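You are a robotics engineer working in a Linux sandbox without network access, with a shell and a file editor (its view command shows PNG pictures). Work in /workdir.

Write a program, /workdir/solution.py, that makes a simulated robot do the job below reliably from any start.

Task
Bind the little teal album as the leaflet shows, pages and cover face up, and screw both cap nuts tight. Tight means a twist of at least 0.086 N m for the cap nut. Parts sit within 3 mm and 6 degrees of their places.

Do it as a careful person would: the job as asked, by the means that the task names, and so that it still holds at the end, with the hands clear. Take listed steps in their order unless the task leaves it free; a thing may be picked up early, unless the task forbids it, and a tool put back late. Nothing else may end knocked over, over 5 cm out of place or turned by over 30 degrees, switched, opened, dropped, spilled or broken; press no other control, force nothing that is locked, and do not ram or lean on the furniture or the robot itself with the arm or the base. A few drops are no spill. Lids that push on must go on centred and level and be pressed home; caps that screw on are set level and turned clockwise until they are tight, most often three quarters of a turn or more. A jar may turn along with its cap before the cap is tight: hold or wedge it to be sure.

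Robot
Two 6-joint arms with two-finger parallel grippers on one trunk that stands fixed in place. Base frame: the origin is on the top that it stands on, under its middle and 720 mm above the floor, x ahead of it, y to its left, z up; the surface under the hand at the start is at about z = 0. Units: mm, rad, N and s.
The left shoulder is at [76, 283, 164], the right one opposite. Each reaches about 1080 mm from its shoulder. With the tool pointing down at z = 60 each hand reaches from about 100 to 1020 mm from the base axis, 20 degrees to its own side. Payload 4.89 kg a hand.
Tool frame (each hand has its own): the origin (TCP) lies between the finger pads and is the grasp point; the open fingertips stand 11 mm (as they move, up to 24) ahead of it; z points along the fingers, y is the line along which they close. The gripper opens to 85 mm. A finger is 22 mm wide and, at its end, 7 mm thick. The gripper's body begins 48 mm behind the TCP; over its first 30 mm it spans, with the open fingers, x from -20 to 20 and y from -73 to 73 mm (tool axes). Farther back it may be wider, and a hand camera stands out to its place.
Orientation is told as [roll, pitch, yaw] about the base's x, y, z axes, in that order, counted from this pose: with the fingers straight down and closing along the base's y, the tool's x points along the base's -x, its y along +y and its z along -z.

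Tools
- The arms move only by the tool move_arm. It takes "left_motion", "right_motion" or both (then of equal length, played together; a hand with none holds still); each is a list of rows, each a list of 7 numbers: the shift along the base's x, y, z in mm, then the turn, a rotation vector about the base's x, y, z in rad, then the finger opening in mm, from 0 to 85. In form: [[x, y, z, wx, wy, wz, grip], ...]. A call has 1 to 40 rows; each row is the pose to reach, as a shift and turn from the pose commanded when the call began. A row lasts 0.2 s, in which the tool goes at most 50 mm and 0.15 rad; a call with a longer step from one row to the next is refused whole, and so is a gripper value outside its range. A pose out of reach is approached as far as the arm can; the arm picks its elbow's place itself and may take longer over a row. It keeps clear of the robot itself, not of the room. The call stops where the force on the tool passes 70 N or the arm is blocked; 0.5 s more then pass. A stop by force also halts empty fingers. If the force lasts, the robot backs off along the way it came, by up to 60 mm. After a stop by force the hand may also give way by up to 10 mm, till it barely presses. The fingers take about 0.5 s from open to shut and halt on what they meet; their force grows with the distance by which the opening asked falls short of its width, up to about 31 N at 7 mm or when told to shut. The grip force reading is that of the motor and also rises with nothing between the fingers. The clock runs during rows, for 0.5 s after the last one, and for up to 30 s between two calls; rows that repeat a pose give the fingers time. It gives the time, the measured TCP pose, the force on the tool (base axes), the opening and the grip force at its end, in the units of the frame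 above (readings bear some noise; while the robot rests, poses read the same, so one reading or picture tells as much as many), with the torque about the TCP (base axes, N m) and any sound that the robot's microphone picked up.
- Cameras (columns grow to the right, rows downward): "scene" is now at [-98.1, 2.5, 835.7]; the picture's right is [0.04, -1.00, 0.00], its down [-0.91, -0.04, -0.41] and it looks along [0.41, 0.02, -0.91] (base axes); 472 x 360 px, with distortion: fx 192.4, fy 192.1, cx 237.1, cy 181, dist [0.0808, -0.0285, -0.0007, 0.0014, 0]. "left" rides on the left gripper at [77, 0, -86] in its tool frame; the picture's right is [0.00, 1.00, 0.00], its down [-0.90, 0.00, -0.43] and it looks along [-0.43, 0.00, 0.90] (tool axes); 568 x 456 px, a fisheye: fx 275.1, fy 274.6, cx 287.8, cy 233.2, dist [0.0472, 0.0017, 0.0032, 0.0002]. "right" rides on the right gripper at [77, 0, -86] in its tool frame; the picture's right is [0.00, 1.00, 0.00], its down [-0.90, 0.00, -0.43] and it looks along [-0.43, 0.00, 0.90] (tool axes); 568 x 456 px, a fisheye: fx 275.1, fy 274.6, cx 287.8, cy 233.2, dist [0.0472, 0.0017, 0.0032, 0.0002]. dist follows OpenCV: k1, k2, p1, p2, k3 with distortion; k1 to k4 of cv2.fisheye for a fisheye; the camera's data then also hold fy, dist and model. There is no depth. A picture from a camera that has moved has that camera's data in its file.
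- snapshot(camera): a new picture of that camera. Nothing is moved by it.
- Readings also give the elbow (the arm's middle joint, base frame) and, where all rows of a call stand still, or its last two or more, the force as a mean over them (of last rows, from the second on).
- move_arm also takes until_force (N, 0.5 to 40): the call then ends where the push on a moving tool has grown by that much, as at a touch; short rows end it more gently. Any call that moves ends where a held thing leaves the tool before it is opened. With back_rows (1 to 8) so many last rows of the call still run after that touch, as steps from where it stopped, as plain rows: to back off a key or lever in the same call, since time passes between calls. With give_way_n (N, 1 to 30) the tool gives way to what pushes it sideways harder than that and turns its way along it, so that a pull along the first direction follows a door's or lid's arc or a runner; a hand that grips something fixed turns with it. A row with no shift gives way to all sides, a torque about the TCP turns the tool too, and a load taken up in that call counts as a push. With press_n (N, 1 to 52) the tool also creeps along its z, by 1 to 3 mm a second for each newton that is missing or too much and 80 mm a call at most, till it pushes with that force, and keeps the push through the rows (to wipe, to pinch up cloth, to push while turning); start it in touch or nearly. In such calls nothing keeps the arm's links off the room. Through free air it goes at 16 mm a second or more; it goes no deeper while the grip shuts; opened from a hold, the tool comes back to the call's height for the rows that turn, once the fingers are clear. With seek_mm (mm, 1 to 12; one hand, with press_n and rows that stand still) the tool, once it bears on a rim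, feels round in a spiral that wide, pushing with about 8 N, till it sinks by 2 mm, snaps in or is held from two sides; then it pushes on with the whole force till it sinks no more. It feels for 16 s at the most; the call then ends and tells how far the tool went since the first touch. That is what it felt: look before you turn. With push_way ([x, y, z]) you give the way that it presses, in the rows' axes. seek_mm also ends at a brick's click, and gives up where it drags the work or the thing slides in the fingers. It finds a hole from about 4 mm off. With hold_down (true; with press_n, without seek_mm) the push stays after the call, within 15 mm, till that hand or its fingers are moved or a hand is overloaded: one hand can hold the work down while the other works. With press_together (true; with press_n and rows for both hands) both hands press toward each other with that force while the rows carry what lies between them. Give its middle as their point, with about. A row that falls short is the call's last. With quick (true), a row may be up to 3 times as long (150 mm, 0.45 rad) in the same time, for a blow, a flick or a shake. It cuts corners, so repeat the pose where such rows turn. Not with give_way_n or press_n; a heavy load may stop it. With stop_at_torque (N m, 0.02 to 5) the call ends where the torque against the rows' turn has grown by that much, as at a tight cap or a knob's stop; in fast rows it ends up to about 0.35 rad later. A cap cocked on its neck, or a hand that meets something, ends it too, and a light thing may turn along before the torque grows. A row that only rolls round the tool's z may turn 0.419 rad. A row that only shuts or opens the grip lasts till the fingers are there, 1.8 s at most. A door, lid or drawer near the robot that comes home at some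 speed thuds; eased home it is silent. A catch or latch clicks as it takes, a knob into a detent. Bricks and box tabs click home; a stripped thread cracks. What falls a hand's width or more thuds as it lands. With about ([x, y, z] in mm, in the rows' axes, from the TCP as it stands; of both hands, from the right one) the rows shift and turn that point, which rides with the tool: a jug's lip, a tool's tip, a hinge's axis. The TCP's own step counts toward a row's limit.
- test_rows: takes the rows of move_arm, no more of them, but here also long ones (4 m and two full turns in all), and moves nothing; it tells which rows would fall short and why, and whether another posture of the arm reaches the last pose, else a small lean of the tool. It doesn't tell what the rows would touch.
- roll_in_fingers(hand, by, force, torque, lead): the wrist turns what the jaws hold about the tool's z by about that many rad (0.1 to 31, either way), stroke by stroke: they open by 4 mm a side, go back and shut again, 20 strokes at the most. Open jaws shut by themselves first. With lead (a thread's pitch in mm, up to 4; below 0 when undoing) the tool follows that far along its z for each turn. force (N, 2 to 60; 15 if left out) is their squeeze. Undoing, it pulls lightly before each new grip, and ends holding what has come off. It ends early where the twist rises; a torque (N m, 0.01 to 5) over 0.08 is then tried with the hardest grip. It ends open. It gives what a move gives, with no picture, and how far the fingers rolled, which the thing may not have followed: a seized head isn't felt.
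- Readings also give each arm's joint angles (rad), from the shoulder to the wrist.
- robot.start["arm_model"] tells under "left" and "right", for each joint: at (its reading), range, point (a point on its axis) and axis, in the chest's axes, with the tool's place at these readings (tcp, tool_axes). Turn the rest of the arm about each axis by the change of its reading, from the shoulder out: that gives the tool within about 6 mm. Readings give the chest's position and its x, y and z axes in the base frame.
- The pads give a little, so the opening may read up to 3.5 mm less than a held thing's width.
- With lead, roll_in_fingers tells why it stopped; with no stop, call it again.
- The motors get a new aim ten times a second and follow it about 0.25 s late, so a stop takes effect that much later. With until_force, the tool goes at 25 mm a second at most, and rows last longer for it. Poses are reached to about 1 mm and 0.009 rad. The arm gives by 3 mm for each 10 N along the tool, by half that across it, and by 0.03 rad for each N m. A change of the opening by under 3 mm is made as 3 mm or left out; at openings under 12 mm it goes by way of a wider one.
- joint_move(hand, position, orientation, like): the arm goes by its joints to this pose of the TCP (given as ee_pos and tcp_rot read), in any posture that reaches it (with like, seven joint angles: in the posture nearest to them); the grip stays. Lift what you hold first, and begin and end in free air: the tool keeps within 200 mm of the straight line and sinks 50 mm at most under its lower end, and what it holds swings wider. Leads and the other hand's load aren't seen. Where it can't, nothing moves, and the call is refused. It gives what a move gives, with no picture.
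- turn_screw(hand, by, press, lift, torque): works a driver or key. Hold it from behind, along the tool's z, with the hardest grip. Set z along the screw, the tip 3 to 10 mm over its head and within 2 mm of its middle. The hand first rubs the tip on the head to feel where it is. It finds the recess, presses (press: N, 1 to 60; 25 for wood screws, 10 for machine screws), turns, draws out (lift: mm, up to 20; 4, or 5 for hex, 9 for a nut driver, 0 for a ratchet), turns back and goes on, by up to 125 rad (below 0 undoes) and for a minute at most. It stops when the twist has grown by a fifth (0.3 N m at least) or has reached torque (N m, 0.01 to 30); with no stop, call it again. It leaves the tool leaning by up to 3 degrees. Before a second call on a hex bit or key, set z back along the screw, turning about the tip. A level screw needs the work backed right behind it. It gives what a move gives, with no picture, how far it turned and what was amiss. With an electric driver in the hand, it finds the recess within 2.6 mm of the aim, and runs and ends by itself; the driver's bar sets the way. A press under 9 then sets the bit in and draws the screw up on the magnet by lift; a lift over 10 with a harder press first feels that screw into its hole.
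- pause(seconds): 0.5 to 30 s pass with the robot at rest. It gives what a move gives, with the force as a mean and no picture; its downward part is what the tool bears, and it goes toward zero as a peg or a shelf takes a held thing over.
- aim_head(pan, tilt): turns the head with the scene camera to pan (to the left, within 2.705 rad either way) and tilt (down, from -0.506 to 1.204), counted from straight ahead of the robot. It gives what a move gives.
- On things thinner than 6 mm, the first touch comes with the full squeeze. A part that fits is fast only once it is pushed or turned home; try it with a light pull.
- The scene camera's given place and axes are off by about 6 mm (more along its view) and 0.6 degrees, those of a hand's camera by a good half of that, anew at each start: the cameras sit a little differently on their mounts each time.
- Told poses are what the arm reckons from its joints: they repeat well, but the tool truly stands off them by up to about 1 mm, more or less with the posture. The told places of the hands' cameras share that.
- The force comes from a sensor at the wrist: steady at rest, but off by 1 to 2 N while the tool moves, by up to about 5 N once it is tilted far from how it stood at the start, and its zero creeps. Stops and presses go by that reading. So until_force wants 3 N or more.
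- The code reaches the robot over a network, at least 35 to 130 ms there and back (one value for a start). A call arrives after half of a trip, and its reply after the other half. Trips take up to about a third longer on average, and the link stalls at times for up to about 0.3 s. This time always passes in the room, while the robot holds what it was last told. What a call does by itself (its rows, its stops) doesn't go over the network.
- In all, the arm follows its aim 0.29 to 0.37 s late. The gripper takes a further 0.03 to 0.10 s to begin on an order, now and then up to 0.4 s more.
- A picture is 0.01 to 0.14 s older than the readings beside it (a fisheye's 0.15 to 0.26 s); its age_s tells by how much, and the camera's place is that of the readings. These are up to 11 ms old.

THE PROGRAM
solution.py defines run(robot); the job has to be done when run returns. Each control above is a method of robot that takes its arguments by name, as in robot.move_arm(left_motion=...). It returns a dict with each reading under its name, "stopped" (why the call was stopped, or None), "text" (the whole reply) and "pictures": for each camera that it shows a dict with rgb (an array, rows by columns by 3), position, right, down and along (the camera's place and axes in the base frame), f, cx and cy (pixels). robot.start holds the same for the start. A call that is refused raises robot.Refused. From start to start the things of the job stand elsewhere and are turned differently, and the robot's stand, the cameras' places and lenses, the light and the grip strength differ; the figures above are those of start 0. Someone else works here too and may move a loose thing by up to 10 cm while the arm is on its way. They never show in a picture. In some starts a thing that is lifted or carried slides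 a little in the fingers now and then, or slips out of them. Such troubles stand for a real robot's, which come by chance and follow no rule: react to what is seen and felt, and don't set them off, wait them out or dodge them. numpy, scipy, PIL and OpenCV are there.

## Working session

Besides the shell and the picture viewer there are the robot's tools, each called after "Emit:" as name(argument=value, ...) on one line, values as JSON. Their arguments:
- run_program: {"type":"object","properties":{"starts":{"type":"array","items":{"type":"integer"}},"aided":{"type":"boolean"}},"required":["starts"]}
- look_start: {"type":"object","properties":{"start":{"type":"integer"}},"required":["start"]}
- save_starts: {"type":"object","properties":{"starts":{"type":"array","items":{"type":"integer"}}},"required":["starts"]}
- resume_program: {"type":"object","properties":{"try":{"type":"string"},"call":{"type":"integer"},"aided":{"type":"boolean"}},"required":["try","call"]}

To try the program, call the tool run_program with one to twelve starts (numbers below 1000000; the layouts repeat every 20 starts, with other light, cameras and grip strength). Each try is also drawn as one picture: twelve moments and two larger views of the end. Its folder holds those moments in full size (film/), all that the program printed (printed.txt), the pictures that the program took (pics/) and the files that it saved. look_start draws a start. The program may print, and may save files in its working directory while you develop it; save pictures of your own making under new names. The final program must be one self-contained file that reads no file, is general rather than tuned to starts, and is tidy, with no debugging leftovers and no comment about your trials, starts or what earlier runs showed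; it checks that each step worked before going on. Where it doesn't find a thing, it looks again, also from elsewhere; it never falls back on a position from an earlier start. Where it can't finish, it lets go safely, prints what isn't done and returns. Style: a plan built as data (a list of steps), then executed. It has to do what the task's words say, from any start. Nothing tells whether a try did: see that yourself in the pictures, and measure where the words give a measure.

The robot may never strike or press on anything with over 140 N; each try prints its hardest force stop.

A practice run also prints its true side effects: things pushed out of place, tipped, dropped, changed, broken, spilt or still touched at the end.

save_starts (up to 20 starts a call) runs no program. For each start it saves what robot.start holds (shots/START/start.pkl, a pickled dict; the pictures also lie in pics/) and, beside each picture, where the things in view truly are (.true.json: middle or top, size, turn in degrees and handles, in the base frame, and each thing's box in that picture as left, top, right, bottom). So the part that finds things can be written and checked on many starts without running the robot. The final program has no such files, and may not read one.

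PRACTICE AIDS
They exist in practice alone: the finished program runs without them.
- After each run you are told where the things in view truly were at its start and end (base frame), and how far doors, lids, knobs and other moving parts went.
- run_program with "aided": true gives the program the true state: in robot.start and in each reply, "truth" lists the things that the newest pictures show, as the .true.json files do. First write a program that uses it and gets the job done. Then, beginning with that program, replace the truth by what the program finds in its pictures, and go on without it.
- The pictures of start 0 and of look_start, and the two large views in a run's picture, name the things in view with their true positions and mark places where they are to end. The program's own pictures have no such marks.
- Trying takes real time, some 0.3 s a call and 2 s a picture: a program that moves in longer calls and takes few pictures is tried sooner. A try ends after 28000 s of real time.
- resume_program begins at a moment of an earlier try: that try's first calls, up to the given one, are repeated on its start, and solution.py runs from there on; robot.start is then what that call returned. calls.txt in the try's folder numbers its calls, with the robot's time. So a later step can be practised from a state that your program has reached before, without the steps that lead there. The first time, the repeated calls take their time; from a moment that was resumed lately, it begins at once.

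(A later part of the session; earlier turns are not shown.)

View /workdir/m.png

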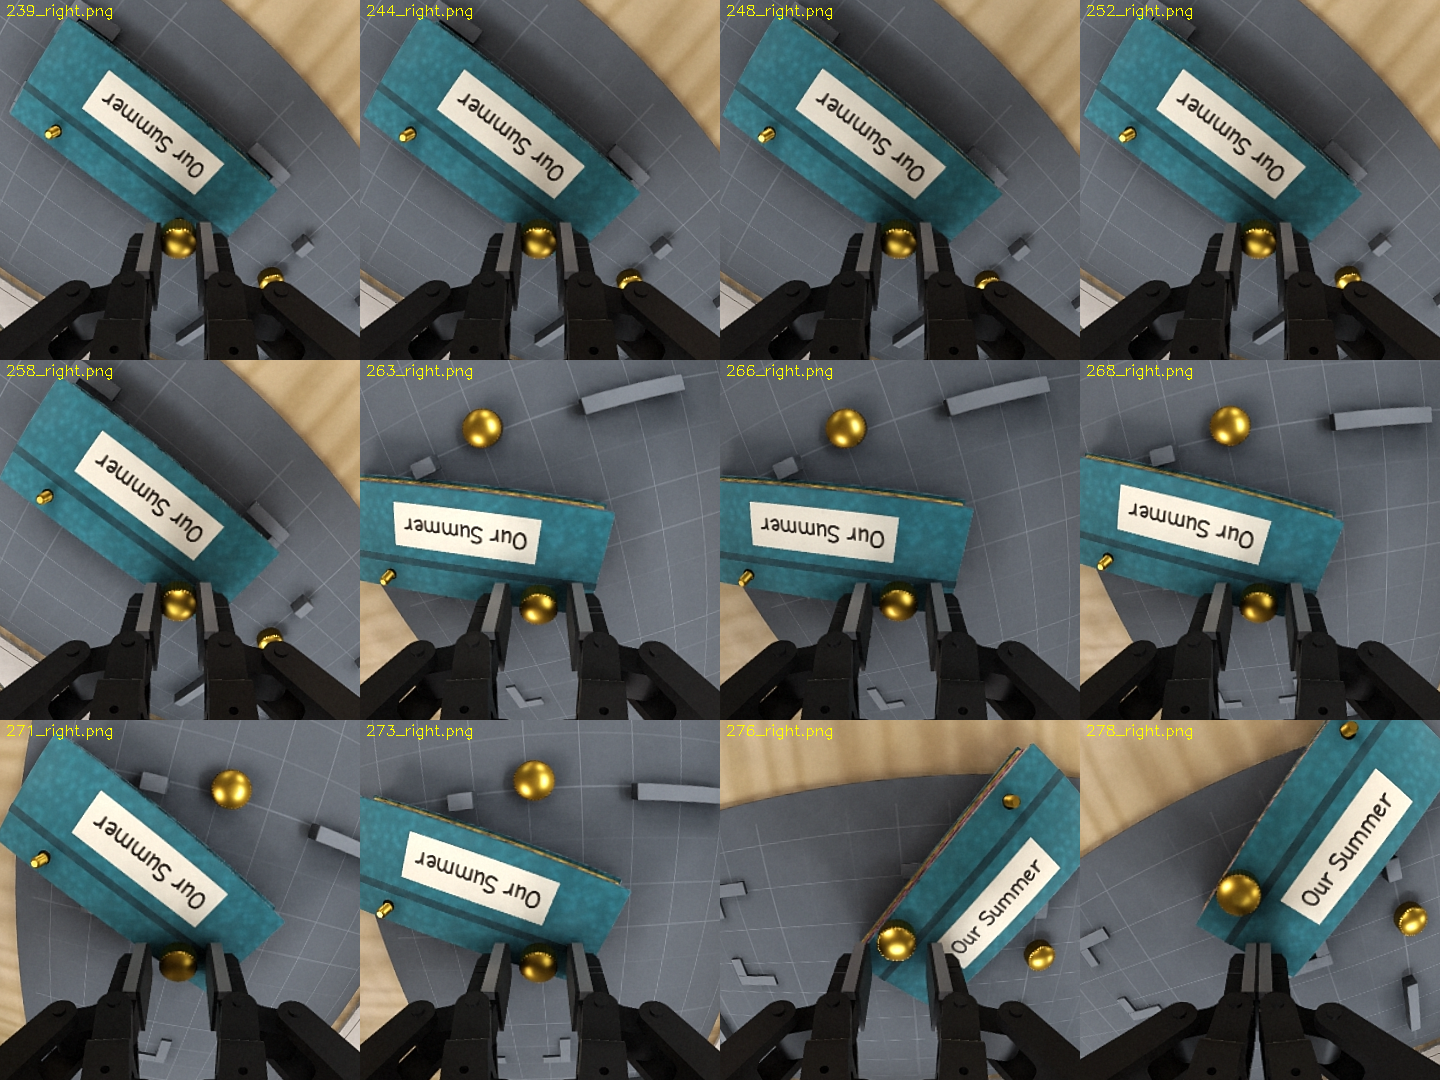

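```bash
cd /workdir && wc -l src/*.py dev/hook.py && cat src/60_job.py
```

```text
  212 src/10_geometry.py
  260 src/20_vision.py
  192 src/30_finding.py
  135 src/40_hand.py
  218 src/50_bench.py
  419 src/60_job.py
   66 dev/hook.py
 1502 total
# ---------------------------------------------------------------- the job

HIGH = 330.0
# Rounds of places (x, y to the hand's own side, z, yaw) from which to look over the table.
LOOKOUTS = [
    [(335, 390, 225, 0.0), (335, 220, 225, 0.0), (335, 50, 225, 0.0)],
    [(320, 470, 190, 1.2), (300, 300, 190, 2.2), (280, 140, 190, 2.2), (260, 0, 190, 0.6)],
    [(380, 560, 300, 0.0), (370, 330, 300, -0.8), (350, 110, 300, -0.8)],
]
SQUEEZE = 5.0
TIGHT_TORQUE = 0.14
THREAD_PITCH = 0.8
TRIES = 4


class Job:
    def __init__(self, robot, wanted):
        self.robot, self.wanted = robot, wanted
        self.hands = [Hand(robot, "left"), Hand(robot, "right")]
        self.bench = self.busy = None

    # ------------------------------------------------------------ moving about

    def use(self, hand):
        """Only one hand at a time is over the board; the other waits at its own side."""
        if self.busy not in (None, hand):
            self.park(self.busy)
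        self.busy = hand
        return hand

    def hand_for(self, spot):
        if self.busy and abs(spot[1]) < 60:
            return self.busy
        return self.hands[0 if spot[1] > 0 else 1]

    def park(self, hand):
        rest = tool_pose((400, 540 * hand.side, HIGH), 0)
        if self.bench and hand.aim[2, 3] < 200:
            self.travel(hand, rest)
        else:
            hand.move(at_height(hand.aim, HIGH), rest)
        self.busy = None

    def travel(self, hand, goal, grip=None):
        hand.move(*self.bench.route(hand, goal), grip=grip, step=30.0 if hand.load else 45.0)

    def look_at(self, hand, spot, yaw, height=85.0):
        """A view of the spot from the nearest place over it that the hand can take."""
        shifts = sorted(grid(np.arange(-100, 101, 25), np.arange(-100, 101, 25), [height]), key=np.linalg.norm)
        for shift, turned in itertools.product(shifts, (0, np.pi)):
            pose = tool_pose(spot + shift, yaw + turned)
            if self.bench.allows(hand, pose, 85.0, 4.0):
                self.travel(hand, pose, grip=85.0)
                return hand.look()
        raise Mishap(f"the {hand.name} hand cannot get over a part")

    def look_round(self, hand, lookouts):
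        self.use(hand)
        views = []
        for x, y, z, yaw in lookouts:
            pose = tool_pose((x, y * hand.side, z), yaw * hand.side)
            if self.bench is None:
                hand.move(at_height(pose, max(z, hand.aim[2, 3])), pose)
            elif self.bench.allows(hand, pose, 85.0, 4.0):
                self.travel(hand, pose, grip=85.0)
            views.append(hand.look())
        return views

    # ------------------------------------------------------------ the survey

    def survey(self):
        """Find the album, calibrate both cameras on it, then find all the rest."""
        for hand in self.hands:
            self.park(hand)
        views = []
        for lookouts in LOOKOUTS:
            for hand in self.hands:
                views += self.look_round(hand, lookouts)
                hand.eye.learn_grey([view for view in views if view.eye is hand.eye])
            covers = [cover for cover in find(BACK, views) if cover.score > 0.65]
            if covers:
                break
        else:
            raise Mishap("the back cover is not to be seen")
        guess = level((*covers[0].middle[:2], BOARD.thickness + BACK.thickness), heading_of(covers[0].pose))
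        for hand in self.hands[::-1]:
            self.calibrate(self.use(hand), guess, [view for view in views if view.eye is hand.eye])
        board = fit_outline(BOARD, self.busy.jig @ frame((0, -JIG_Y, -BACK.thickness)), views, freedom=LYING).pose
        leaflet = find_leaflet(board, views)
        note("board", desc(board), "leaflet", leaflet is not None and desc(leaflet))  #DEV
        if leaflet is None:
            raise Mishap("the leaflet is not to be seen")
        self.bench = Bench(board, leaflet, self.wanted)
        self.bench.refresh(views)

    def calibrate(self, hand, guess, far_views):
        """Measure the back cover and the camera's true mounting together, from both ends and by touch."""
        views, heading = [], heading_of(guess)
        for height, turned, ahead in ((130, np.pi, 40), (52, np.pi, 10), (130, 0, 40), (52, 0, 10)):
            pose = tool_pose(guess[:3, 3] + UP * height, heading + turned) @ frame((-ahead, 0, 0))
            hand.move(at_height(pose, max(pose[2, 3], hand.aim[2, 3])), pose, grip=85.0)
            views.append(hand.look())
        hand.reconcile()
        fit = fit_outline(BACK, guess, views, (20, 14, 9, 6, 4), (10, 10, 1, FIXED, FIXED, 0.1), eye=hand.eye)
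        if fit.support < 0.55:
            raise Mishap(f"the {hand.name} camera does not make out the back cover")
        over = tool_pose(placed(fit.pose, (0, -8, tip_reach(14))), heading)
        hand.move(shifted(over, UP * 30), shifted(over, UP * 6), grip=14.0)
        touched = hand.feel(shifted(over, UP * -5))
        top = hand.pose[2, 3] - tip_reach(hand.opening)
        hand.move(shifted(over, UP * 50))
        if not touched or abs(top - fit.pose[2, 3]) > 3:
            raise Mishap("the back cover is not felt where it is seen")
        fit = fit_outline(BACK, at_height(fit.pose, top), views + far_views, (4, 3, 2, 2), LYING, eye=hand.eye)
        hand.jig = fit_outline(BACK, fit.pose, views, (2, 2), LYING).pose
        note("jig", hand.name, desc(hand.jig), round(fit.support, 2), hand.eye.error[:3, 3])  #DEV

    # ------------------------------------------------------------ picking up and laying down

    def locate(self, kind):
        """The loose part of that kind that is easiest to take; looks round if none is known."""
        bench = self.bench
        for lookouts in LOOKOUTS:
            for hand in sorted(self.hands, key=lambda hand: hand is not self.busy):
                if not bench.lying(kind):
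                    bench.refresh(self.look_round(hand, lookouts))
        if not bench.lying(kind):
            raise Mishap(f"no {kind.name} is to be seen")

        def trouble(part):
            options = grasps(bench, self.hand_for(part.middle), part)
            return 5 * len(bench.lying_on(part)) + (options[0].cost if options else 20) + part.failures
        return min(bench.lying(kind), key=trouble)

    def inspect(self, hand, part):
        """Measure the part from close by: narrow parts from the side too."""
        options = grasps(self.bench, hand, part)
        yaw = yaw_and_lean(options[0].tool)[0] if options else heading_of(part.pose)
        views = []
        for turned in (np.pi / 2, 0) if part.kind.width < 30 else (0,):
            views.append(self.look_at(hand, part.middle, yaw + turned))
            self.bench.refresh(views[-1:])
            if part not in self.bench.loose:
                raise Mishap(f"the {part.kind.name} is no longer where it was")
        now = self.bench.settled(measured(part.kind, part.pose, views, (6, 4, 3, 2, 2)), views)
        note("inspect", part.kind.name, desc(now.pose), round(now.score, 2))  #DEV
        if now.score < PLAUSIBLE:
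            self.bench.loose.remove(part)
            raise Mishap(f"the {part.kind.name} is not clearly seen")
        part.pose = now.pose
        return views

    def take(self, part, aside=()):
        """Pick the part up, first setting aside what is in the way. Gives the hand."""
        bench = self.bench
        hand = self.use(self.hand_for(part.middle))
        views = self.inspect(hand, part)
        options = grasps(bench, hand, part)
        others = [other for other in bench.loose if other is not part and other not in aside]
        in_the_way = [other for other in bench.lying_on(part) if other in others]
        if not options:
            in_the_way += [other for other in others
                           if other.box().distance(part.middle) < 100 and grasps(bench, hand, part, [other])]
        if in_the_way:
            note("in the way", in_the_way[0].kind.name)  #DEV
            self.lay_down(self.take(in_the_way[0], (*aside, part)), away_from=part)
            return self.take(part, (*aside, in_the_way[0]))
        if not options:
            part.failures += 3
            raise Mishap(f"there is no room to grasp the {part.kind.name}")
        grasp = options[min(part.failures * 3, len(options) - 1)]
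        note("grasp", desc(grasp.tool), "open", grasp.opening, "grounded", grasp.grounded, "cost", round(grasp.cost, 2))  #DEV
        self.travel(hand, advanced(grasp.tool, -60), grip=grasp.opening)
        hand.move(advanced(grasp.tool, -28))
        view = hand.look()
        now = measured(part.kind, part.pose, [view], (5, 3, 2))
        note("last look", desc(now.pose), round(now.score, 2))  #DEV
        if now.score < PLAUSIBLE or apart(now, part) > 4:
            bench.refresh([view])
            raise Mishap(f"the {part.kind.name} has moved")
        pose = bench.settled(measured(part.kind, part.pose, views + [view], (3, 2)), views + [view]).pose
        grasp.tool, part.pose = pose @ inverse(part.pose) @ grasp.tool, pose
        part.failures += 1
        self.grip(hand, part, grasp)
        return hand

    def grip(self, hand, part, grasp):
        """Lower the fingers round the part, shut them, lift, and see how it sits in them."""
        kind = part.kind
        swing = tip_reach(kind.width) - tip_reach(grasp.opening)
        touched = hand.feel(advanced(grasp.tool, -4), step=2.5) \
            or hand.feel(advanced(grasp.tool, swing + 2.5 if grasp.grounded else 0), step=0.8)
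        short = placed(inverse(hand.pose), grasp.tool[:3, 3])[2]
        if touched and short > 2.0:
            raise Mishap(f"the fingers met something above the {kind.name}")
        if touched and swing > 0.8:
            hand.move(advanced(hand.aim, 0.4 - swing))
        hand.set_grip(0.0 if on_edge(part) else kind.width - SQUEEZE)
        held = inverse(hand.pose) @ (level(part.middle, yaw_and_lean(hand.pose)[0]) if kind is NUT else part.pose)
        hand.load = Part(kind, shifted(held, (0, -held[1, 3], 0)))
        note("gripped", "opening", hand.opening, "force", hand.reading("finger_force"), hand.reading("force"), "short", round(short, 2))  #DEV
        if not hand.holding or hand.opening > kind.width + 2:
            hand.load = None
            raise Mishap(f"the fingers did not take hold of the {kind.name}")
        self.bench.loose.remove(part)
        hand.load.failures = part.failures
        hand.move(shifted(hand.aim, UP * 30), step=6.0)
        self.check_load(hand)

    def check_load(self, hand):
        """Measure the held part in the fingers. Gives its pose in the base frame."""
        load = hand.load
        if not hand.holding:
            raise Mishap(f"the {load.kind.name} slipped out of the fingers")
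        view = hand.look()
        best = in_fingers(Part(load.kind, view.tool @ load.pose), view)
        load.score = best.score
        note("in hand", desc(inverse(view.tool @ frame(axes=FINGERS_DOWN)) @ best.pose), round(best.score, 2), "was", desc(frame(axes=FINGERS_DOWN) @ load.pose), "opening", hand.opening)  #DEV
        if best.score > PLAUSIBLE:
            load.pose = inverse(view.tool) @ best.pose
        return view.tool @ load.pose

    def lay_down(self, hand, away_from=None):
        """Lay the held part flat on a free place of the board."""
        bench, load = self.bench, hand.load
        roll = np.arctan2(-load.pose[1, 2], -load.pose[2, 2]) if load.kind is SPACER else 0.0
        upright = hand.opening < 8 or abs(roll) > 0.6
        held = frame(load.pose[:3, 3], turn((0.6, 0, 0)) @ FINGERS_DOWN) if upright else load.pose
        for place in bench.free_places(hand, load.kind, hand.aim):
            tool = place @ inverse(held)
            tool = shifted(tool, UP * (bench.board[2, 3] - hand.hull(tool)[:, 2].min()))
            if bench.allows(hand, tool, spare=4.0) and (away_from is None or away_from.box().distance(place[:3, 3]) > 50):
                break
        else:
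            raise Mishap(f"there is no free place for the {load.kind.name}")
        note("lay down", load.kind.name, desc(place), "on edge", upright)  #DEV
        self.travel(hand, shifted(tool, UP * 8))
        hand.feel(shifted(tool, UP * -3))
        if upright:
            hand.move(shifted(hand.aim, UP * 5))
        self.let_go(hand, 14.0)
        bench.loose.append(Part(load.kind, place, failures=max(0, load.failures - 1)))

    def let_go(self, hand, spare):
        hand.set_grip(hand.load.kind.width + spare)
        hand.load = None
        hand.move(advanced(hand.aim, -22), step=8.0)

    def tidy_hand(self):
        """After a mishap: free the hand, and look for anything that it has lost."""
        hand = self.busy
        if self.bench is None or hand is None:
            return
        if hand.holding:
            self.lay_down(hand)
        elif hand.load:
            hand.load = None
            self.bench.refresh([self.look_at(hand, at_height(hand.aim, PLAN_HEIGHT)[:3, 3], yaw_and_lean(hand.aim)[0], 150)])
        elif hand.hull(hand.aim)[:, 2].min() < CARRY_HEIGHT - 5:
            hand.set_grip(min(85.0, hand.opening + 6))
            hand.move(advanced(hand.aim, -25), step=8.0)

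    # ------------------------------------------------------------ threading the leaves

    def seat(self, hand, kind):
        """Where the next leaf belongs."""
        return hand.jig @ frame((0, POST_Y - kind.hole_y, self.bench.height + kind.thickness))

    def on_posts(self, part):
        holes = placed(inverse(self.bench.jig), part.holes())
        return np.abs(np.abs(holes[:, :2]) - (HOLE_X, POST_Y)).max() < 3 and holes[:, 1].min() > 0 \
            and holes[:, 2].max() < POST_HEIGHT

    def thread(self, kind):
        """Put the next leaf over both posts."""
        part = self.locate(kind)
        if self.on_posts(part):
            hand = self.use(self.hand_for(part.middle))
            self.bench.loose.remove(part)
        else:
            hand = self.take(part)
            load = hand.load
            if load.score < PLAUSIBLE or overhang(kind, load.pose) > MOST_OVERHANG or tilt_of(load.pose) > 0.6 \
                    or hand.opening < kind.width - 5:
                raise Mishap(f"the {kind.name} sits askew in the fingers")
            self.lower_onto_posts(hand)
            self.let_go(hand, 8.0)
        self.check_seated(hand, kind)

    def lower_onto_posts(self, hand):
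        load = hand.load
        seats = [self.seat(hand, load.kind) @ frame(axes=turn(UP * angle))
                 for angle in ((0, np.pi) if load.kind is SPACER else (0,))]
        seat = min(seats, key=lambda seat: abs(hand.wrist_angle(seat @ inverse(load.pose))[0]))
        tips = hand.jig[2, 3] + POST_HEIGHT
        over = at_height(seat, tips + load.kind.thickness + 2.5)
        self.travel(hand, shifted(over @ inverse(load.pose), UP * 12))
        self.check_load(hand)
        for dx, dy in ((0, 0), (0, 0), (0.7, 0), (-0.7, 0), (0, 0.7), (0, -0.7)):
            self.line_up(hand, over @ frame((dx, dy, 0)))
            if overhang(load.kind, load.pose) > MOST_OVERHANG + 1:
                raise Mishap(f"the {load.kind.name} has slid in the fingers")
            floor = hand.jig[2, 3] + self.bench.crest + 0.8
            hand.feel(shifted(hand.aim, UP * (floor - hand.hull(hand.pose)[:, 2].min())))
            part = Part(load.kind, self.check_load(hand))
            note("lowered", desc(part.pose), "holes", placed(inverse(hand.jig), part.holes()).ravel())  #DEV
            if load.score > PLAUSIBLE and part.holes()[:, 2].max() - load.kind.thickness < tips - 2.5:
                return
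            hand.move(shifted(hand.aim, UP * (tips + 8 - part.box().corners()[:, 2].min())), step=6.0)
        raise Mishap(f"the {load.kind.name} does not go over the posts")

    def line_up(self, hand, goal):
        """Bring the held part to this pose, as the camera sees it."""
        load, nudge = hand.load, np.zeros(3)
        for _ in range(5):
            tool = shifted(goal @ inverse(load.pose), nudge)
            hand.move(shifted(tool, UP * 4), tool, step=4.0)
            before, part = load.pose, Part(load.kind, self.check_load(hand))
            if load.score < PLAUSIBLE:
                raise Mishap(f"the {load.kind.name} is not clearly seen in the fingers")
            wanted = Part(load.kind, goal)
            misses = (wanted.middle - part.middle)[None] if load.kind is NUT else wanted.holes() - part.holes()
            note("line up", misses.ravel(), "nudge", nudge)  #DEV
            if np.linalg.norm(misses[:, :2], axis=1).max() < 0.5 and np.abs(misses[:, 2]).max() < 1.5:
                return
            if np.linalg.norm(before[:3, 3] - load.pose[:3, 3]) < 0.8:
                nudge += 0.6 * np.clip(misses.mean(0), -1, 1) * (1, 1, 0)

    def check_seated(self, hand, kind):
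        """See that the leaf lies down on the stack; press it there if it hangs on the posts."""
        seat = self.seat(hand, kind)
        view = self.look_at(hand, seat[:3, 3], 0.0, 55)
        part = measured(kind, seat, [view], (3, 2, 2), THREADED)
        for rise, pitch in ((5, 0), (4, 0.06), (4, -0.06), (10, 0), (8, 0.12), (8, -0.12)):
            if part.score < 0.7:
                hanging = measured(kind, seat @ frame((0, 0, rise), turn((0, pitch, 0))), [view], (6, 4, 3, 2), THREADED)
                part = hanging if hanging.score > part.score + 0.1 else part
        rise = placed(inverse(seat), part.holes())[:, 2]
        note("seated?", desc(part.pose), round(part.score, 2), "rise", rise)  #DEV
        if part.score < SURE or not self.on_posts(part):
            self.bench.refresh([view])
            raise Mishap(f"the {kind.name} did not stay on the posts")
        if np.abs(rise).max() > 1.3:
            press = tool_pose(placed(hand.jig, (0, POST_Y, self.bench.height + kind.thickness + tip_reach(0))), heading_of(seat))
            self.travel(hand, shifted(press, UP * (rise.max() + 4)), grip=0.0)
            hand.feel(shifted(press, UP * -3), force=6.0)
            if abs(hand.pose[2, 3] - press[2, 3]) > 1.3:
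                self.bench.loose.append(part)
                raise Mishap(f"the {kind.name} does not lie down on the stack")
        self.bench.bind(part)

    # ------------------------------------------------------------ the cap nuts

    def screw(self, post_x):
        """Set a cap nut on that post and turn it tight."""
        nut = self.locate(NUT)
        hand = self.take(nut)
        if tilt_of(hand.load.pose) > 0.05 or not self.bench.stands_level(nut):
            raise Mishap("the cap nut has to be stood level first")
        tip = placed(hand.jig, (post_x, POST_Y, POST_HEIGHT))
        tool = tool_pose(tip, hand.wrist_angle(frame(tip, FINGERS_DOWN))[1])
        over = frame(tip + UP * (NUT.thickness + 2.5), tool[:3, :3] @ hand.load.pose[:3, :3])
        self.travel(hand, shifted(over @ inverse(hand.load.pose), UP * 8))
        self.line_up(hand, over)
        hand.feel(shifted(hand.aim, UP * -14), force=4.0, step=0.7)
        note("nut bottom over tip", (hand.pose @ hand.load.pose)[2, 3] - NUT.thickness - tip[2])  #DEV
        hand.look()
        for _ in range(4):
            hand.reply = self.robot.roll_in_fingers(hand=hand.name, by=31.0, force=20.0, torque=TIGHT_TORQUE, lead=THREAD_PITCH)
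            hand.aim, hand.grip = hand.pose, hand.opening
            note("roll", {k: v for k, v in hand.reply.items() if k not in ("truth", "pictures", "text") and not k.startswith(("left", "right", "chest", "head"))}, desc(hand.pose), hand.reading("moment"), hand.reading("force"), hand.opening)  #DEV
            hand.look()
            if hand.reply["stopped"]:
                break
        self.let_go(hand, 12.0)
        view = self.look_at(hand, tip, yaw_and_lean(hand.aim)[0], 55)
        nut = measured(NUT, frame(placed(hand.jig, (post_x, POST_Y, self.bench.height + NUT.thickness))), [view])
        note("nut", desc(nut.pose), round(nut.score, 2))  #DEV
        self.bench.bind(nut)

    def withdraw(self):
        if self.busy:
            self.park(self.busy)

    def persist(self, step, arguments):
        """Carry out a step, beginning it anew after a mishap. Gives None, or the last mishap."""
        for attempt in range(TRIES):
            try:
                if attempt:
                    self.tidy_hand()
                return step(self, *arguments)
            except (Mishap, self.robot.Refused) as mishap:
                note("MISHAP", mishap)  #DEV
                reason = str(mishap)
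        return reason


LEAVES = [YELLOW, SPACER, PINK, SPACER, CREAM, FRONT]

PLAN = [
    ("find the album and its parts", Job.survey, ()),
    *[(f"thread the {kind.name} onto the posts", Job.thread, (kind,)) for kind in LEAVES],
    ("screw the first cap nut tight", Job.screw, (-HOLE_X,)),
    ("screw the second cap nut tight", Job.screw, (HOLE_X,)),
    ("take the hands away", Job.withdraw, ()),
]


def run(robot):
    job = Job(robot, LEAVES + [NUT, NUT])
    for index, (name, step, arguments) in enumerate(PLAN):
        note("=====", name)  #DEV
        reason = job.persist(step, arguments)
        if reason:
            job.persist(Job.tidy_hand, ())
            job.persist(Job.withdraw, ())
            print(f"Stopped: {reason}. Not done:", "; ".join(name for name, _, _ in PLAN[index:-1]))
            return
    print("The album is bound.")
```

```bash
cd /workdir && cat src/40_hand.py src/50_bench.py
```

```text
# ---------------------------------------------------------------- the hands

WRIST_BEHIND, WRIST_OFFSET, WRIST_LINK = 242.0, 134.0, 100.0
WRIST_NEAREST, FOLD_NEAREST = 205.0, 156.0
WRIST_SWEEP = 2.85


class Hand:
    """One arm with its gripper and camera."""

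    def __init__(self, robot, name):
        self.robot, self.name = robot, name
        self.side = 1 if name == "left" else -1
        self.base = np.array(robot.start["arm_model"][name]["point"][0][:2])
        self.shoulder_height = robot.start["chest position"][2]
        self.reply = robot.start
        self.bias = np.zeros(3)
        self.aim = self.pose
        self.grip = 85.0
        self.eye = Eye(inverse(self.pose) @ told_camera(robot.start["pictures"][name]))
        self.sightings = []
        self.jig = None     # the back cover's pose, as this hand measures it
        self.load = None    # the part in the fingers, with its pose in the tool frame

    def reading(self, what):
        return self.reply[f"{self.name}_{what}"]

    @property
    def pose(self):
        axes = Rotation.from_euler("xyz", self.reading("tcp_rot")).as_matrix() @ FINGERS_DOWN
        return frame(self.reading("ee_pos") + self.bias, axes)

    @property
    def opening(self):
        return self.reading("opening")

    def wrist_place(self, tool):
        return tool[:2, 3] - WRIST_BEHIND * tool[:2, 2] - self.base

    def wrist_angle(self, tool):
        """How far the last joint stands from the middle of its range, and the arm's pan."""
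        x, y = self.wrist_place(tool)
        pan = np.arctan2(y, x) + self.side * np.arcsin(min(1.0, WRIST_OFFSET / np.hypot(x, y)))
        return wrapped(yaw_and_lean(tool)[0] - pan), pan

    def fold(self, tool):
        """The distance from the shoulder to the forearm's end."""
        pan = self.wrist_angle(tool)[1]
        ahead = np.array([np.cos(pan), np.sin(pan), 0])
        end = tool[:3, 3] - WRIST_BEHIND * tool[:3, 2] + WRIST_LINK * unit(np.cross(np.cross(UP, ahead), tool[:3, 2]))
        return np.hypot(ahead[:2] @ (end[:2] - self.base), end[2] - self.shoulder_height)

    def reaches(self, tool, spare=0.0):
        return np.hypot(*self.wrist_place(tool)) > WRIST_NEAREST + spare and self.fold(tool) > FOLD_NEAREST + spare \
            and abs(self.wrist_angle(tool)[0]) < WRIST_SWEEP - 0.03 * spare

    def hull(self, tool, opening=None):
        """Points round the gripper, the camera and the load, with the tool at this pose."""
        points = [finger_points(self.grip if opening is None else opening), BODY_POINTS]
        return placed(tool, np.vstack(points + ([self.load.box().corners()] if self.load else [])))

    def way(self, start, goal, step, turn_step=0.13):
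        """Poses along the straight line, turning the way that the wrist's range allows."""
        yaws = [sum(self.wrist_angle(pose)) for pose in (start, goal)]
        leans = [yaw_and_lean(pose)[1] for pose in (start, goal)]
        angle = np.hypot(yaws[1] - yaws[0], np.linalg.norm(leans[1] - leans[0]))
        shift = goal[:3, 3] - start[:3, 3]
        count = int(np.ceil(max(np.linalg.norm(shift) / step, angle / turn_step, 0.5)))
        return [tool_pose(start[:3, 3] + t * shift, yaws[0] + t * (yaws[1] - yaws[0]),
                          leans[0] + t * (leans[1] - leans[0])) for t in np.arange(1, count + 1) / count]

    def path(self, goals, step):
        poses = [self.aim]
        for goal in goals:
            poses += self.way(poses[-1], goal, step)
        return poses[1:]

    def rows(self, poses):
        return [[*map(float, pose[:3, 3] - self.aim[:3, 3]), *map(float, turn_between(self.aim, pose)),
                 float(self.grip)] for pose in poses]

    def play(self, poses, **options):
        """Run through the poses. Gives the reason for a stop, or None."""
        while poses:
            count = 1
            while count < min(len(poses), 40) and np.linalg.norm(turn_between(self.aim, poses[count])) < 2.7:
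                count += 1
            self.reply = self.robot.move_arm(**{f"{self.name}_motion": self.rows(poses[:count])}, **options)
            self.aim, poses = poses[count - 1], poses[count:]
            miss = self.pose[:3, 3] - self.aim[:3, 3]
            if self.reply["stopped"] or np.linalg.norm(miss) > 6:
                self.aim = self.pose
                return self.reply["stopped"] or "fell short"
            if not options and np.linalg.norm(miss) < 1.5:
                self.aim = frame(self.aim[:3, 3] + 0.3 * miss,
                                 turn(0.3 * turn_between(self.aim, self.pose)) @ self.aim[:3, :3])
        return None

    def move(self, *goals, grip=None, step=40.0):
        """Move through free air and come to rest."""
        self.grip = self.grip if grip is None else grip
        poses = self.path(goals, step)
        stopped = self.play(poses + poses[-1:] * 2)
        if stopped:
            raise Mishap(f"the {self.name} hand was stopped: {stopped}")

    def feel(self, goal, force=3.0, step=1.0):
        """Move slowly toward the goal; True if something was touched on the way."""
        stopped = self.play(self.path([goal], step), until_force=force)
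        note("feel", stopped and stopped[:70], desc(self.pose), self.reading("force"))  #DEV
        return stopped is not None

        self.grip = opening
        self.play([self.aim] * 4)

    @property
    def holding(self):
        return self.load is not None and self.opening > self.grip + 1.2

    def look(self):
        picture = self.robot.snapshot(camera=self.name)["pictures"][self.name]
        self.sightings.append((shifted(self.pose, -self.bias), told_camera(picture)))
        return View(picture, self.eye, self.opening)

    def reconcile(self):
        """Tie the pose readings to the cameras' told places, which are the steadier of the two."""
        system = np.vstack([np.hstack([tool[:3, :3], np.eye(3)]) for tool, _ in self.sightings])
        gaps = np.concatenate([camera[:3, 3] - tool[:3, 3] for tool, camera in self.sightings])
        found = np.linalg.solve(system.T @ system + np.diag([0, 0, 0, 0.1, 0.1, 1.0]), system.T @ gaps)
        axes = Rotation.from_matrix([tool[:3, :3].T @ camera[:3, :3] for tool, camera in self.sightings])
        self.eye.mount = frame(found[:3], axes.mean().as_matrix())
        self.aim, self.bias = shifted(self.aim, found[3:] - self.bias), found[3:]


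# ---------------------------------------------------------------- the bench

SURE, PLAUSIBLE = 0.48, 0.33
CARRY_HEIGHT = 46.0


class Bench:
    """What is known of the table: the board, the leaflet, the album and the loose parts."""

    def __init__(self, board, leaflet, wanted):
        self.board, self.wanted = board, Counter(wanted)
        self.jig = board @ frame((0, JIG_Y, BACK.thickness))
        self.bound, self.loose = [], []
        self.height = self.crest = 0.0    # of the stack's top face and of its photos, over the back cover
        self.floors = [Box.spanning(board, (-900, 900), (-900, 900), (-50, -BOARD.thickness)),
                       Part(BOARD, board).box()]
        self.rests = [Box.spanning(board @ frame((x, y, 0)), (-REST_WIDTH / 2, REST_WIDTH / 2),
                                   (-length / 2, length / 2), (0, REST_HEIGHT)) for x, y, length in RESTS]
        self.leaflet = Box.spanning(leaflet @ frame(axes=turn((-LEAFLET_LEAN, 0, 0))),
                                    (-LEAFLET_LENGTH / 2, LEAFLET_LENGTH / 2), (0, LEAFLET_DEPTH), (0, LEAFLET_HEIGHT))

    def obstacles(self, without=()):
        """Boxes round all that stands or lies on the board."""
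        album = [Box.spanning(self.jig, (-75, 75), (-36.5, 36.5), (-BACK.thickness, 0.3)),
                 Box.spanning(self.jig, (-67, 67), (-28.5, 28.5), (-BACK.thickness, self.crest))]
        album += [Box.spanning(self.jig @ frame((x, POST_Y, 0)), (-2.5, 2.5), (-2.5, 2.5), (0, POST_HEIGHT))
                  for x in (-HOLE_X, HOLE_X)]
        return self.rests + album + [part.box() for part in self.bound + self.loose if part not in without]

    def bind(self, part):
        self.bound.append(part)
        self.wanted[part.kind] -= 1
        if part.kind is not NUT:
            self.height += part.kind.thickness
            self.crest = max(self.crest, self.height + part.kind.relief)

    def lying(self, kind):
        return [part for part in self.loose if part.kind is kind]

    def refresh(self, views):
        """Drop the loose parts that these views show to be gone, and add the missing ones."""
        for part in list(self.loose):
            points = part.box().corners()
            showing = [view for view in nearest_views(part.pose, views)
                       if view.sees(points, [self.leaflet]).mean() > 0.7
                       and np.linalg.norm(view.camera[:2, 3] - part.middle[:2]) < 0.9 * view.camera[2, 3]]
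            if showing:
                now = measured(part.kind, part.pose, showing)
                if now.score < PLAUSIBLE:
                    note("gone", part.kind.name, desc(part.pose), round(now.score, 2))  #DEV
                    self.loose.remove(part)
                elif apart(now, part) > 3:
                    note("shifted", part.kind.name, desc(part.pose), "to", desc(now.pose), round(now.score, 2))  #DEV
                    part.pose = now.pose
        for kind, count in self.wanted.items():
            if len(self.lying(kind)) < count:
                for part in find(kind, views):
                    known = any(other.kind is kind and same_place(other, part) for other in self.loose) \
                        or any(other.kind is kind and apart(other, part) < 3.5 for other in self.bound)
                    if part.score > SURE and not known and len(self.lying(kind)) < count:
                        note("found", kind.name, desc(part.pose), round(part.score, 2))  #DEV
                        self.loose.append(part)

    def lying_on(self, part):
        """The loose parts that would be lifted along with this one."""
        above = []
        for other in self.loose:
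            box = other.box()
            underside = placed(box.pose, grid(np.linspace(-1, 1, 27), np.linspace(-1, 1, 9), [-1]) * box.half)
            x, y, z = placed(inverse(part.pose), underside).T
            over = (np.abs(x) < part.kind.length / 2) & (np.abs(y) < part.kind.width / 2)
            if other is not part and over.any() and np.median(z[over]) > -0.5 * part.kind.thickness - 0.5:
                above.append(other)
        return above

    def settled(self, part, views):
        """The part measured anew as lying flat on the board or the table, if it does."""
        kind = part.kind
        underside = placed(part.pose, grid((-kind.length / 2, kind.length / 2), (-kind.width / 2, kind.width / 2), [-kind.thickness]))
        floor = 5 + part.middle[2] - min(box.entry(part.middle + 5 * UP, -UP) for box in self.floors)
        if abs(underside[:, 2].mean() - floor) > 1.3 or np.abs(underside[:, 2] - floor).max() > 2.6:
            return part
        flat = measured(kind, level((*part.middle[:2], floor + kind.thickness), heading_of(part.pose)), views, (3, 2, 2), LYING)
        return flat if flat.score > 0.9 * part.score else part

    def stands_level(self, nut):
        """Whether a nut stands squarely on the board or the table, leaning on nothing."""
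        angles = np.arange(12) * np.pi / 6
        rim = nut.middle + np.stack([7.5 * np.cos(angles), 7.5 * np.sin(angles), np.full(12, 1.5 - NUT.thickness)], 1)
        drop = np.min([box.entry(rim, -UP) for box in self.floors], 0)
        return np.abs(drop - 1.5).max() < 1.3 and all(box.distance(rim).min() > 1 for box in self.obstacles([nut]))

    def allows(self, hand, tool, opening=None, spare=0.0):
        """Whether the hand can stand at this pose, clear of the leaflet."""
        return hand.reaches(tool, spare) and self.leaflet.distance(hand.hull(tool, opening)).min() > 4 + spare

    def route(self, hand, goal):
        """Poses that lead to the goal, over what lies on the table and round the leaflet."""
        start, end = (shifted(pose, UP * max(0.0, CARRY_HEIGHT - hand.hull(pose)[:, 2].min()))
                      for pose in (hand.aim, goal))
        ways = [[]]
        for x, y in (end[:2, 3], start[:2, 3], self.jig[:2, 3], (self.jig[0, 3] + 30, 200 * hand.side)):
            spot = (x, y, max(start[2, 3], end[2, 3]))
            ways.append([frame(spot, start[:3, :3]), frame(spot, end[:3, :3])])
        for way in ways:
            poses = hand.path([start, *way, end], 20.0)
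            if all(self.allows(hand, pose, spare=-2.5) for pose in poses[2:]):
                return [start, *way, end, goal]
        raise Mishap(f"the {hand.name} hand finds no clear way")

    def free_places(self, hand, kind, near):
        """Poses at which a part could lie flat on the board with room for the fingers, nearest first."""
        obstacles = self.obstacles()
        along, across = (26, 26) if kind is NUT else (kind.length / 2 + 6, kind.width / 2 + 16)
        patch = grid(np.linspace(-along, along, 21), np.linspace(-across, across, 13), [2 - kind.thickness])
        spots = placed(self.board, grid(np.arange(-400, 401, 20), np.arange(-90, 91, 15), [kind.thickness]))
        for spot in sorted(spots, key=lambda spot: np.linalg.norm(spot[:2] - near[:2, 3])):
            for heading in heading_of(self.board) + np.arange(4) * np.pi / 2:
                points = placed(level(spot, heading), patch)
                if hand.fold(frame(spot, FINGERS_DOWN)) > FOLD_NEAREST + 12 \
                        and self.floors[1].distance(points - 3 * UP).max() < 3 \
                        and all(box.distance(points).min() > 3 and np.isinf(box.entry(points, UP)).all()
                                for box in obstacles if box.distance(spot) < 110):
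                    yield level(spot, heading)


def apart(first, second):
    """How far two poses of a part lie apart, at its middle or at its ends."""
    reach = 0 if first.kind is NUT else first.kind.length / 2
    ends = [placed(part.pose, grid((-reach, reach), [0], [0])) for part in (first, second)]
    return min(np.linalg.norm(ends[0] - other, axis=1).max() for other in (ends[1], ends[1][::-1]))


# ---------------------------------------------------------------- choosing a grasp

OVERHANG = 2.5
MOST_OVERHANG = 8.0


@dataclass
class Grasp:
    """The tool's pose for shutting the fingers across a part, and their opening before."""
    tool: np.ndarray
    opening: float
    grounded: bool    # the fingertips have to go down to the floor
    cost: float


def overhang(kind, held):
    """How far the fingers reach below a part that has this pose in the tool frame."""
    return -placed(inverse(held), finger_points(kind.width))[:, 2].min() - kind.thickness


def on_edge(part):
    """Whether a strip leans so steeply that the fingers will take it by its faces."""
    return part.kind is SPACER and abs(part.pose[2, 1]) > 0.48


def stances(part):
    """Ways to set the fingers across a part: their axes, the offset along it, and a cost."""
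    if part.kind is NUT:
        for yaw, pitch in grid(np.arange(24) * np.pi / 12, (0, -0.15, 0.15, -0.3, 0.3, -0.45, 0.45)):
            yield tool_pose((0, 0, 0), yaw, (0, pitch, 0))[:3, :3], 0.0, 2 * abs(pitch) + (pitch != 0)
        return
    roll = np.arctan2(part.pose[2, 1], part.pose[2, 2])
    askew = [roll] if on_edge(part) else [0.0] if abs(roll) < 0.03 else roll * np.array([0, 0.35, 0.7, 1])
    for flip, off_roll, pitch, offset in grid((0, np.pi), askew, (0, -0.16, 0.16, -0.26, 0.26, -0.36, 0.36, -0.48, 0.48),
                                              (0, -8, 8, -16, 16, -25, 25, -35, 35)):
        axes = part.pose[:3, :3] @ turn((-off_roll, 0, 0)) @ turn((0, pitch, 0)) @ turn(UP * flip) @ FINGERS_DOWN
        yield axes, offset, 2.5 * abs(pitch) + 2 * abs(off_roll) + 0.012 * abs(offset)


def grasp_at(part, axes, offset, opening, floors, obstacles):
    """The grasp with the fingers sunk as deep round the part as is useful and possible."""
    kind, tip = part.kind, tip_reach(part.kind.width)
    tool = advanced(frame(placed(part.pose, (offset, 0, -kind.thickness / 2)), axes), -tip)
    pitch, roll = np.abs(axes[:, 2] @ part.pose[:3, :2])
    useful = 3.0 if kind is NUT else kind.width / 2 * roll - FINGER_WIDTH / 4 * pitch + kind.thickness / 2 + OVERHANG
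    sweep = [finger_points(width) for width in (kind.width, opening)]
    starts = placed(advanced(tool, -100), np.vstack([*sweep, BODY_POINTS]))
    to_floor, to_obstacle = (min((box.entry(starts, axes[:, 2]).min() for box in boxes), default=np.inf) - 100
                             for boxes in (floors, obstacles))
    grounded = kind is not NUT and to_floor < min(useful - 0.5, to_obstacle - 1.2)
    tool = advanced(tool, to_floor if grounded else min(useful, to_floor - 0.6, to_obstacle - 0.8))
    held = inverse(tool) @ part.pose
    if kind is NUT:
        bite, enough = tip - placed(held, (0, 0, -NUT_DOME))[2], 5.4
    elif on_edge(part):
        bite, enough = tip - placed(held, (offset, 0, 0))[2], 4.0
    else:
        rims = [placed(held, grid(offset + np.linspace(-20, 20, 41), [side * kind.width / 2], [0])) for side in (-1, 1)]
        bite = min(tip - rim[np.abs(rim[:, 0]) < FINGER_WIDTH / 2, 2].min(initial=np.inf) for rim in rims)
        # The pads' straight ends ride up a thin edge; their corners do not.
        bite, enough = bite - 1.5 * (pitch < 0.11), 3.0
    if bite < 0.42 * enough:
        return None
    cost = 2.5 * max(0.0, 1 - bite / enough) + 0.3 * grounded + 0.3 * (opening < kind.width + 7) \
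        + 0.03 * (useful - min(useful, to_obstacle))
    return Grasp(tool, opening, grounded, cost + (overhang(kind, held) > MOST_OVERHANG - 1))


def grasps(bench, hand, part, without=()):
    """The feasible grasps, best first."""
    near = [box for box in bench.obstacles([part, *without]) if box.distance(part.middle) < 130]
    floors = [bench.floors[0], bench.floors[1].widened(1.0)]
    found = []
    for axes, offset, cost in sorted(stances(part), key=lambda stance: stance[2]):
        if len(found) >= 12 and cost > min(grasp.cost for grasp in found) + 0.4:
            break
        for spare, margin in ((8.0, 3.0), (8.0, 1.5), (4.5, 1.0)):
            grasp = grasp_at(part, axes, offset, part.kind.width + spare, floors, [box.widened(margin) for box in near])
            if grasp and all(bench.allows(hand, advanced(grasp.tool, -back), grasp.opening, 1.0) for back in (0, 60)):
                grasp.cost += cost + 0.1 * (3 - margin) + 0.04 * abs(hand.wrist_angle(grasp.tool)[0]) \
                    + 0.15 * (not bench.allows(hand, grasp.tool, grasp.opening, 7.0))
                found.append(grasp)
    return sorted(found, key=lambda grasp: grasp.cost)
```

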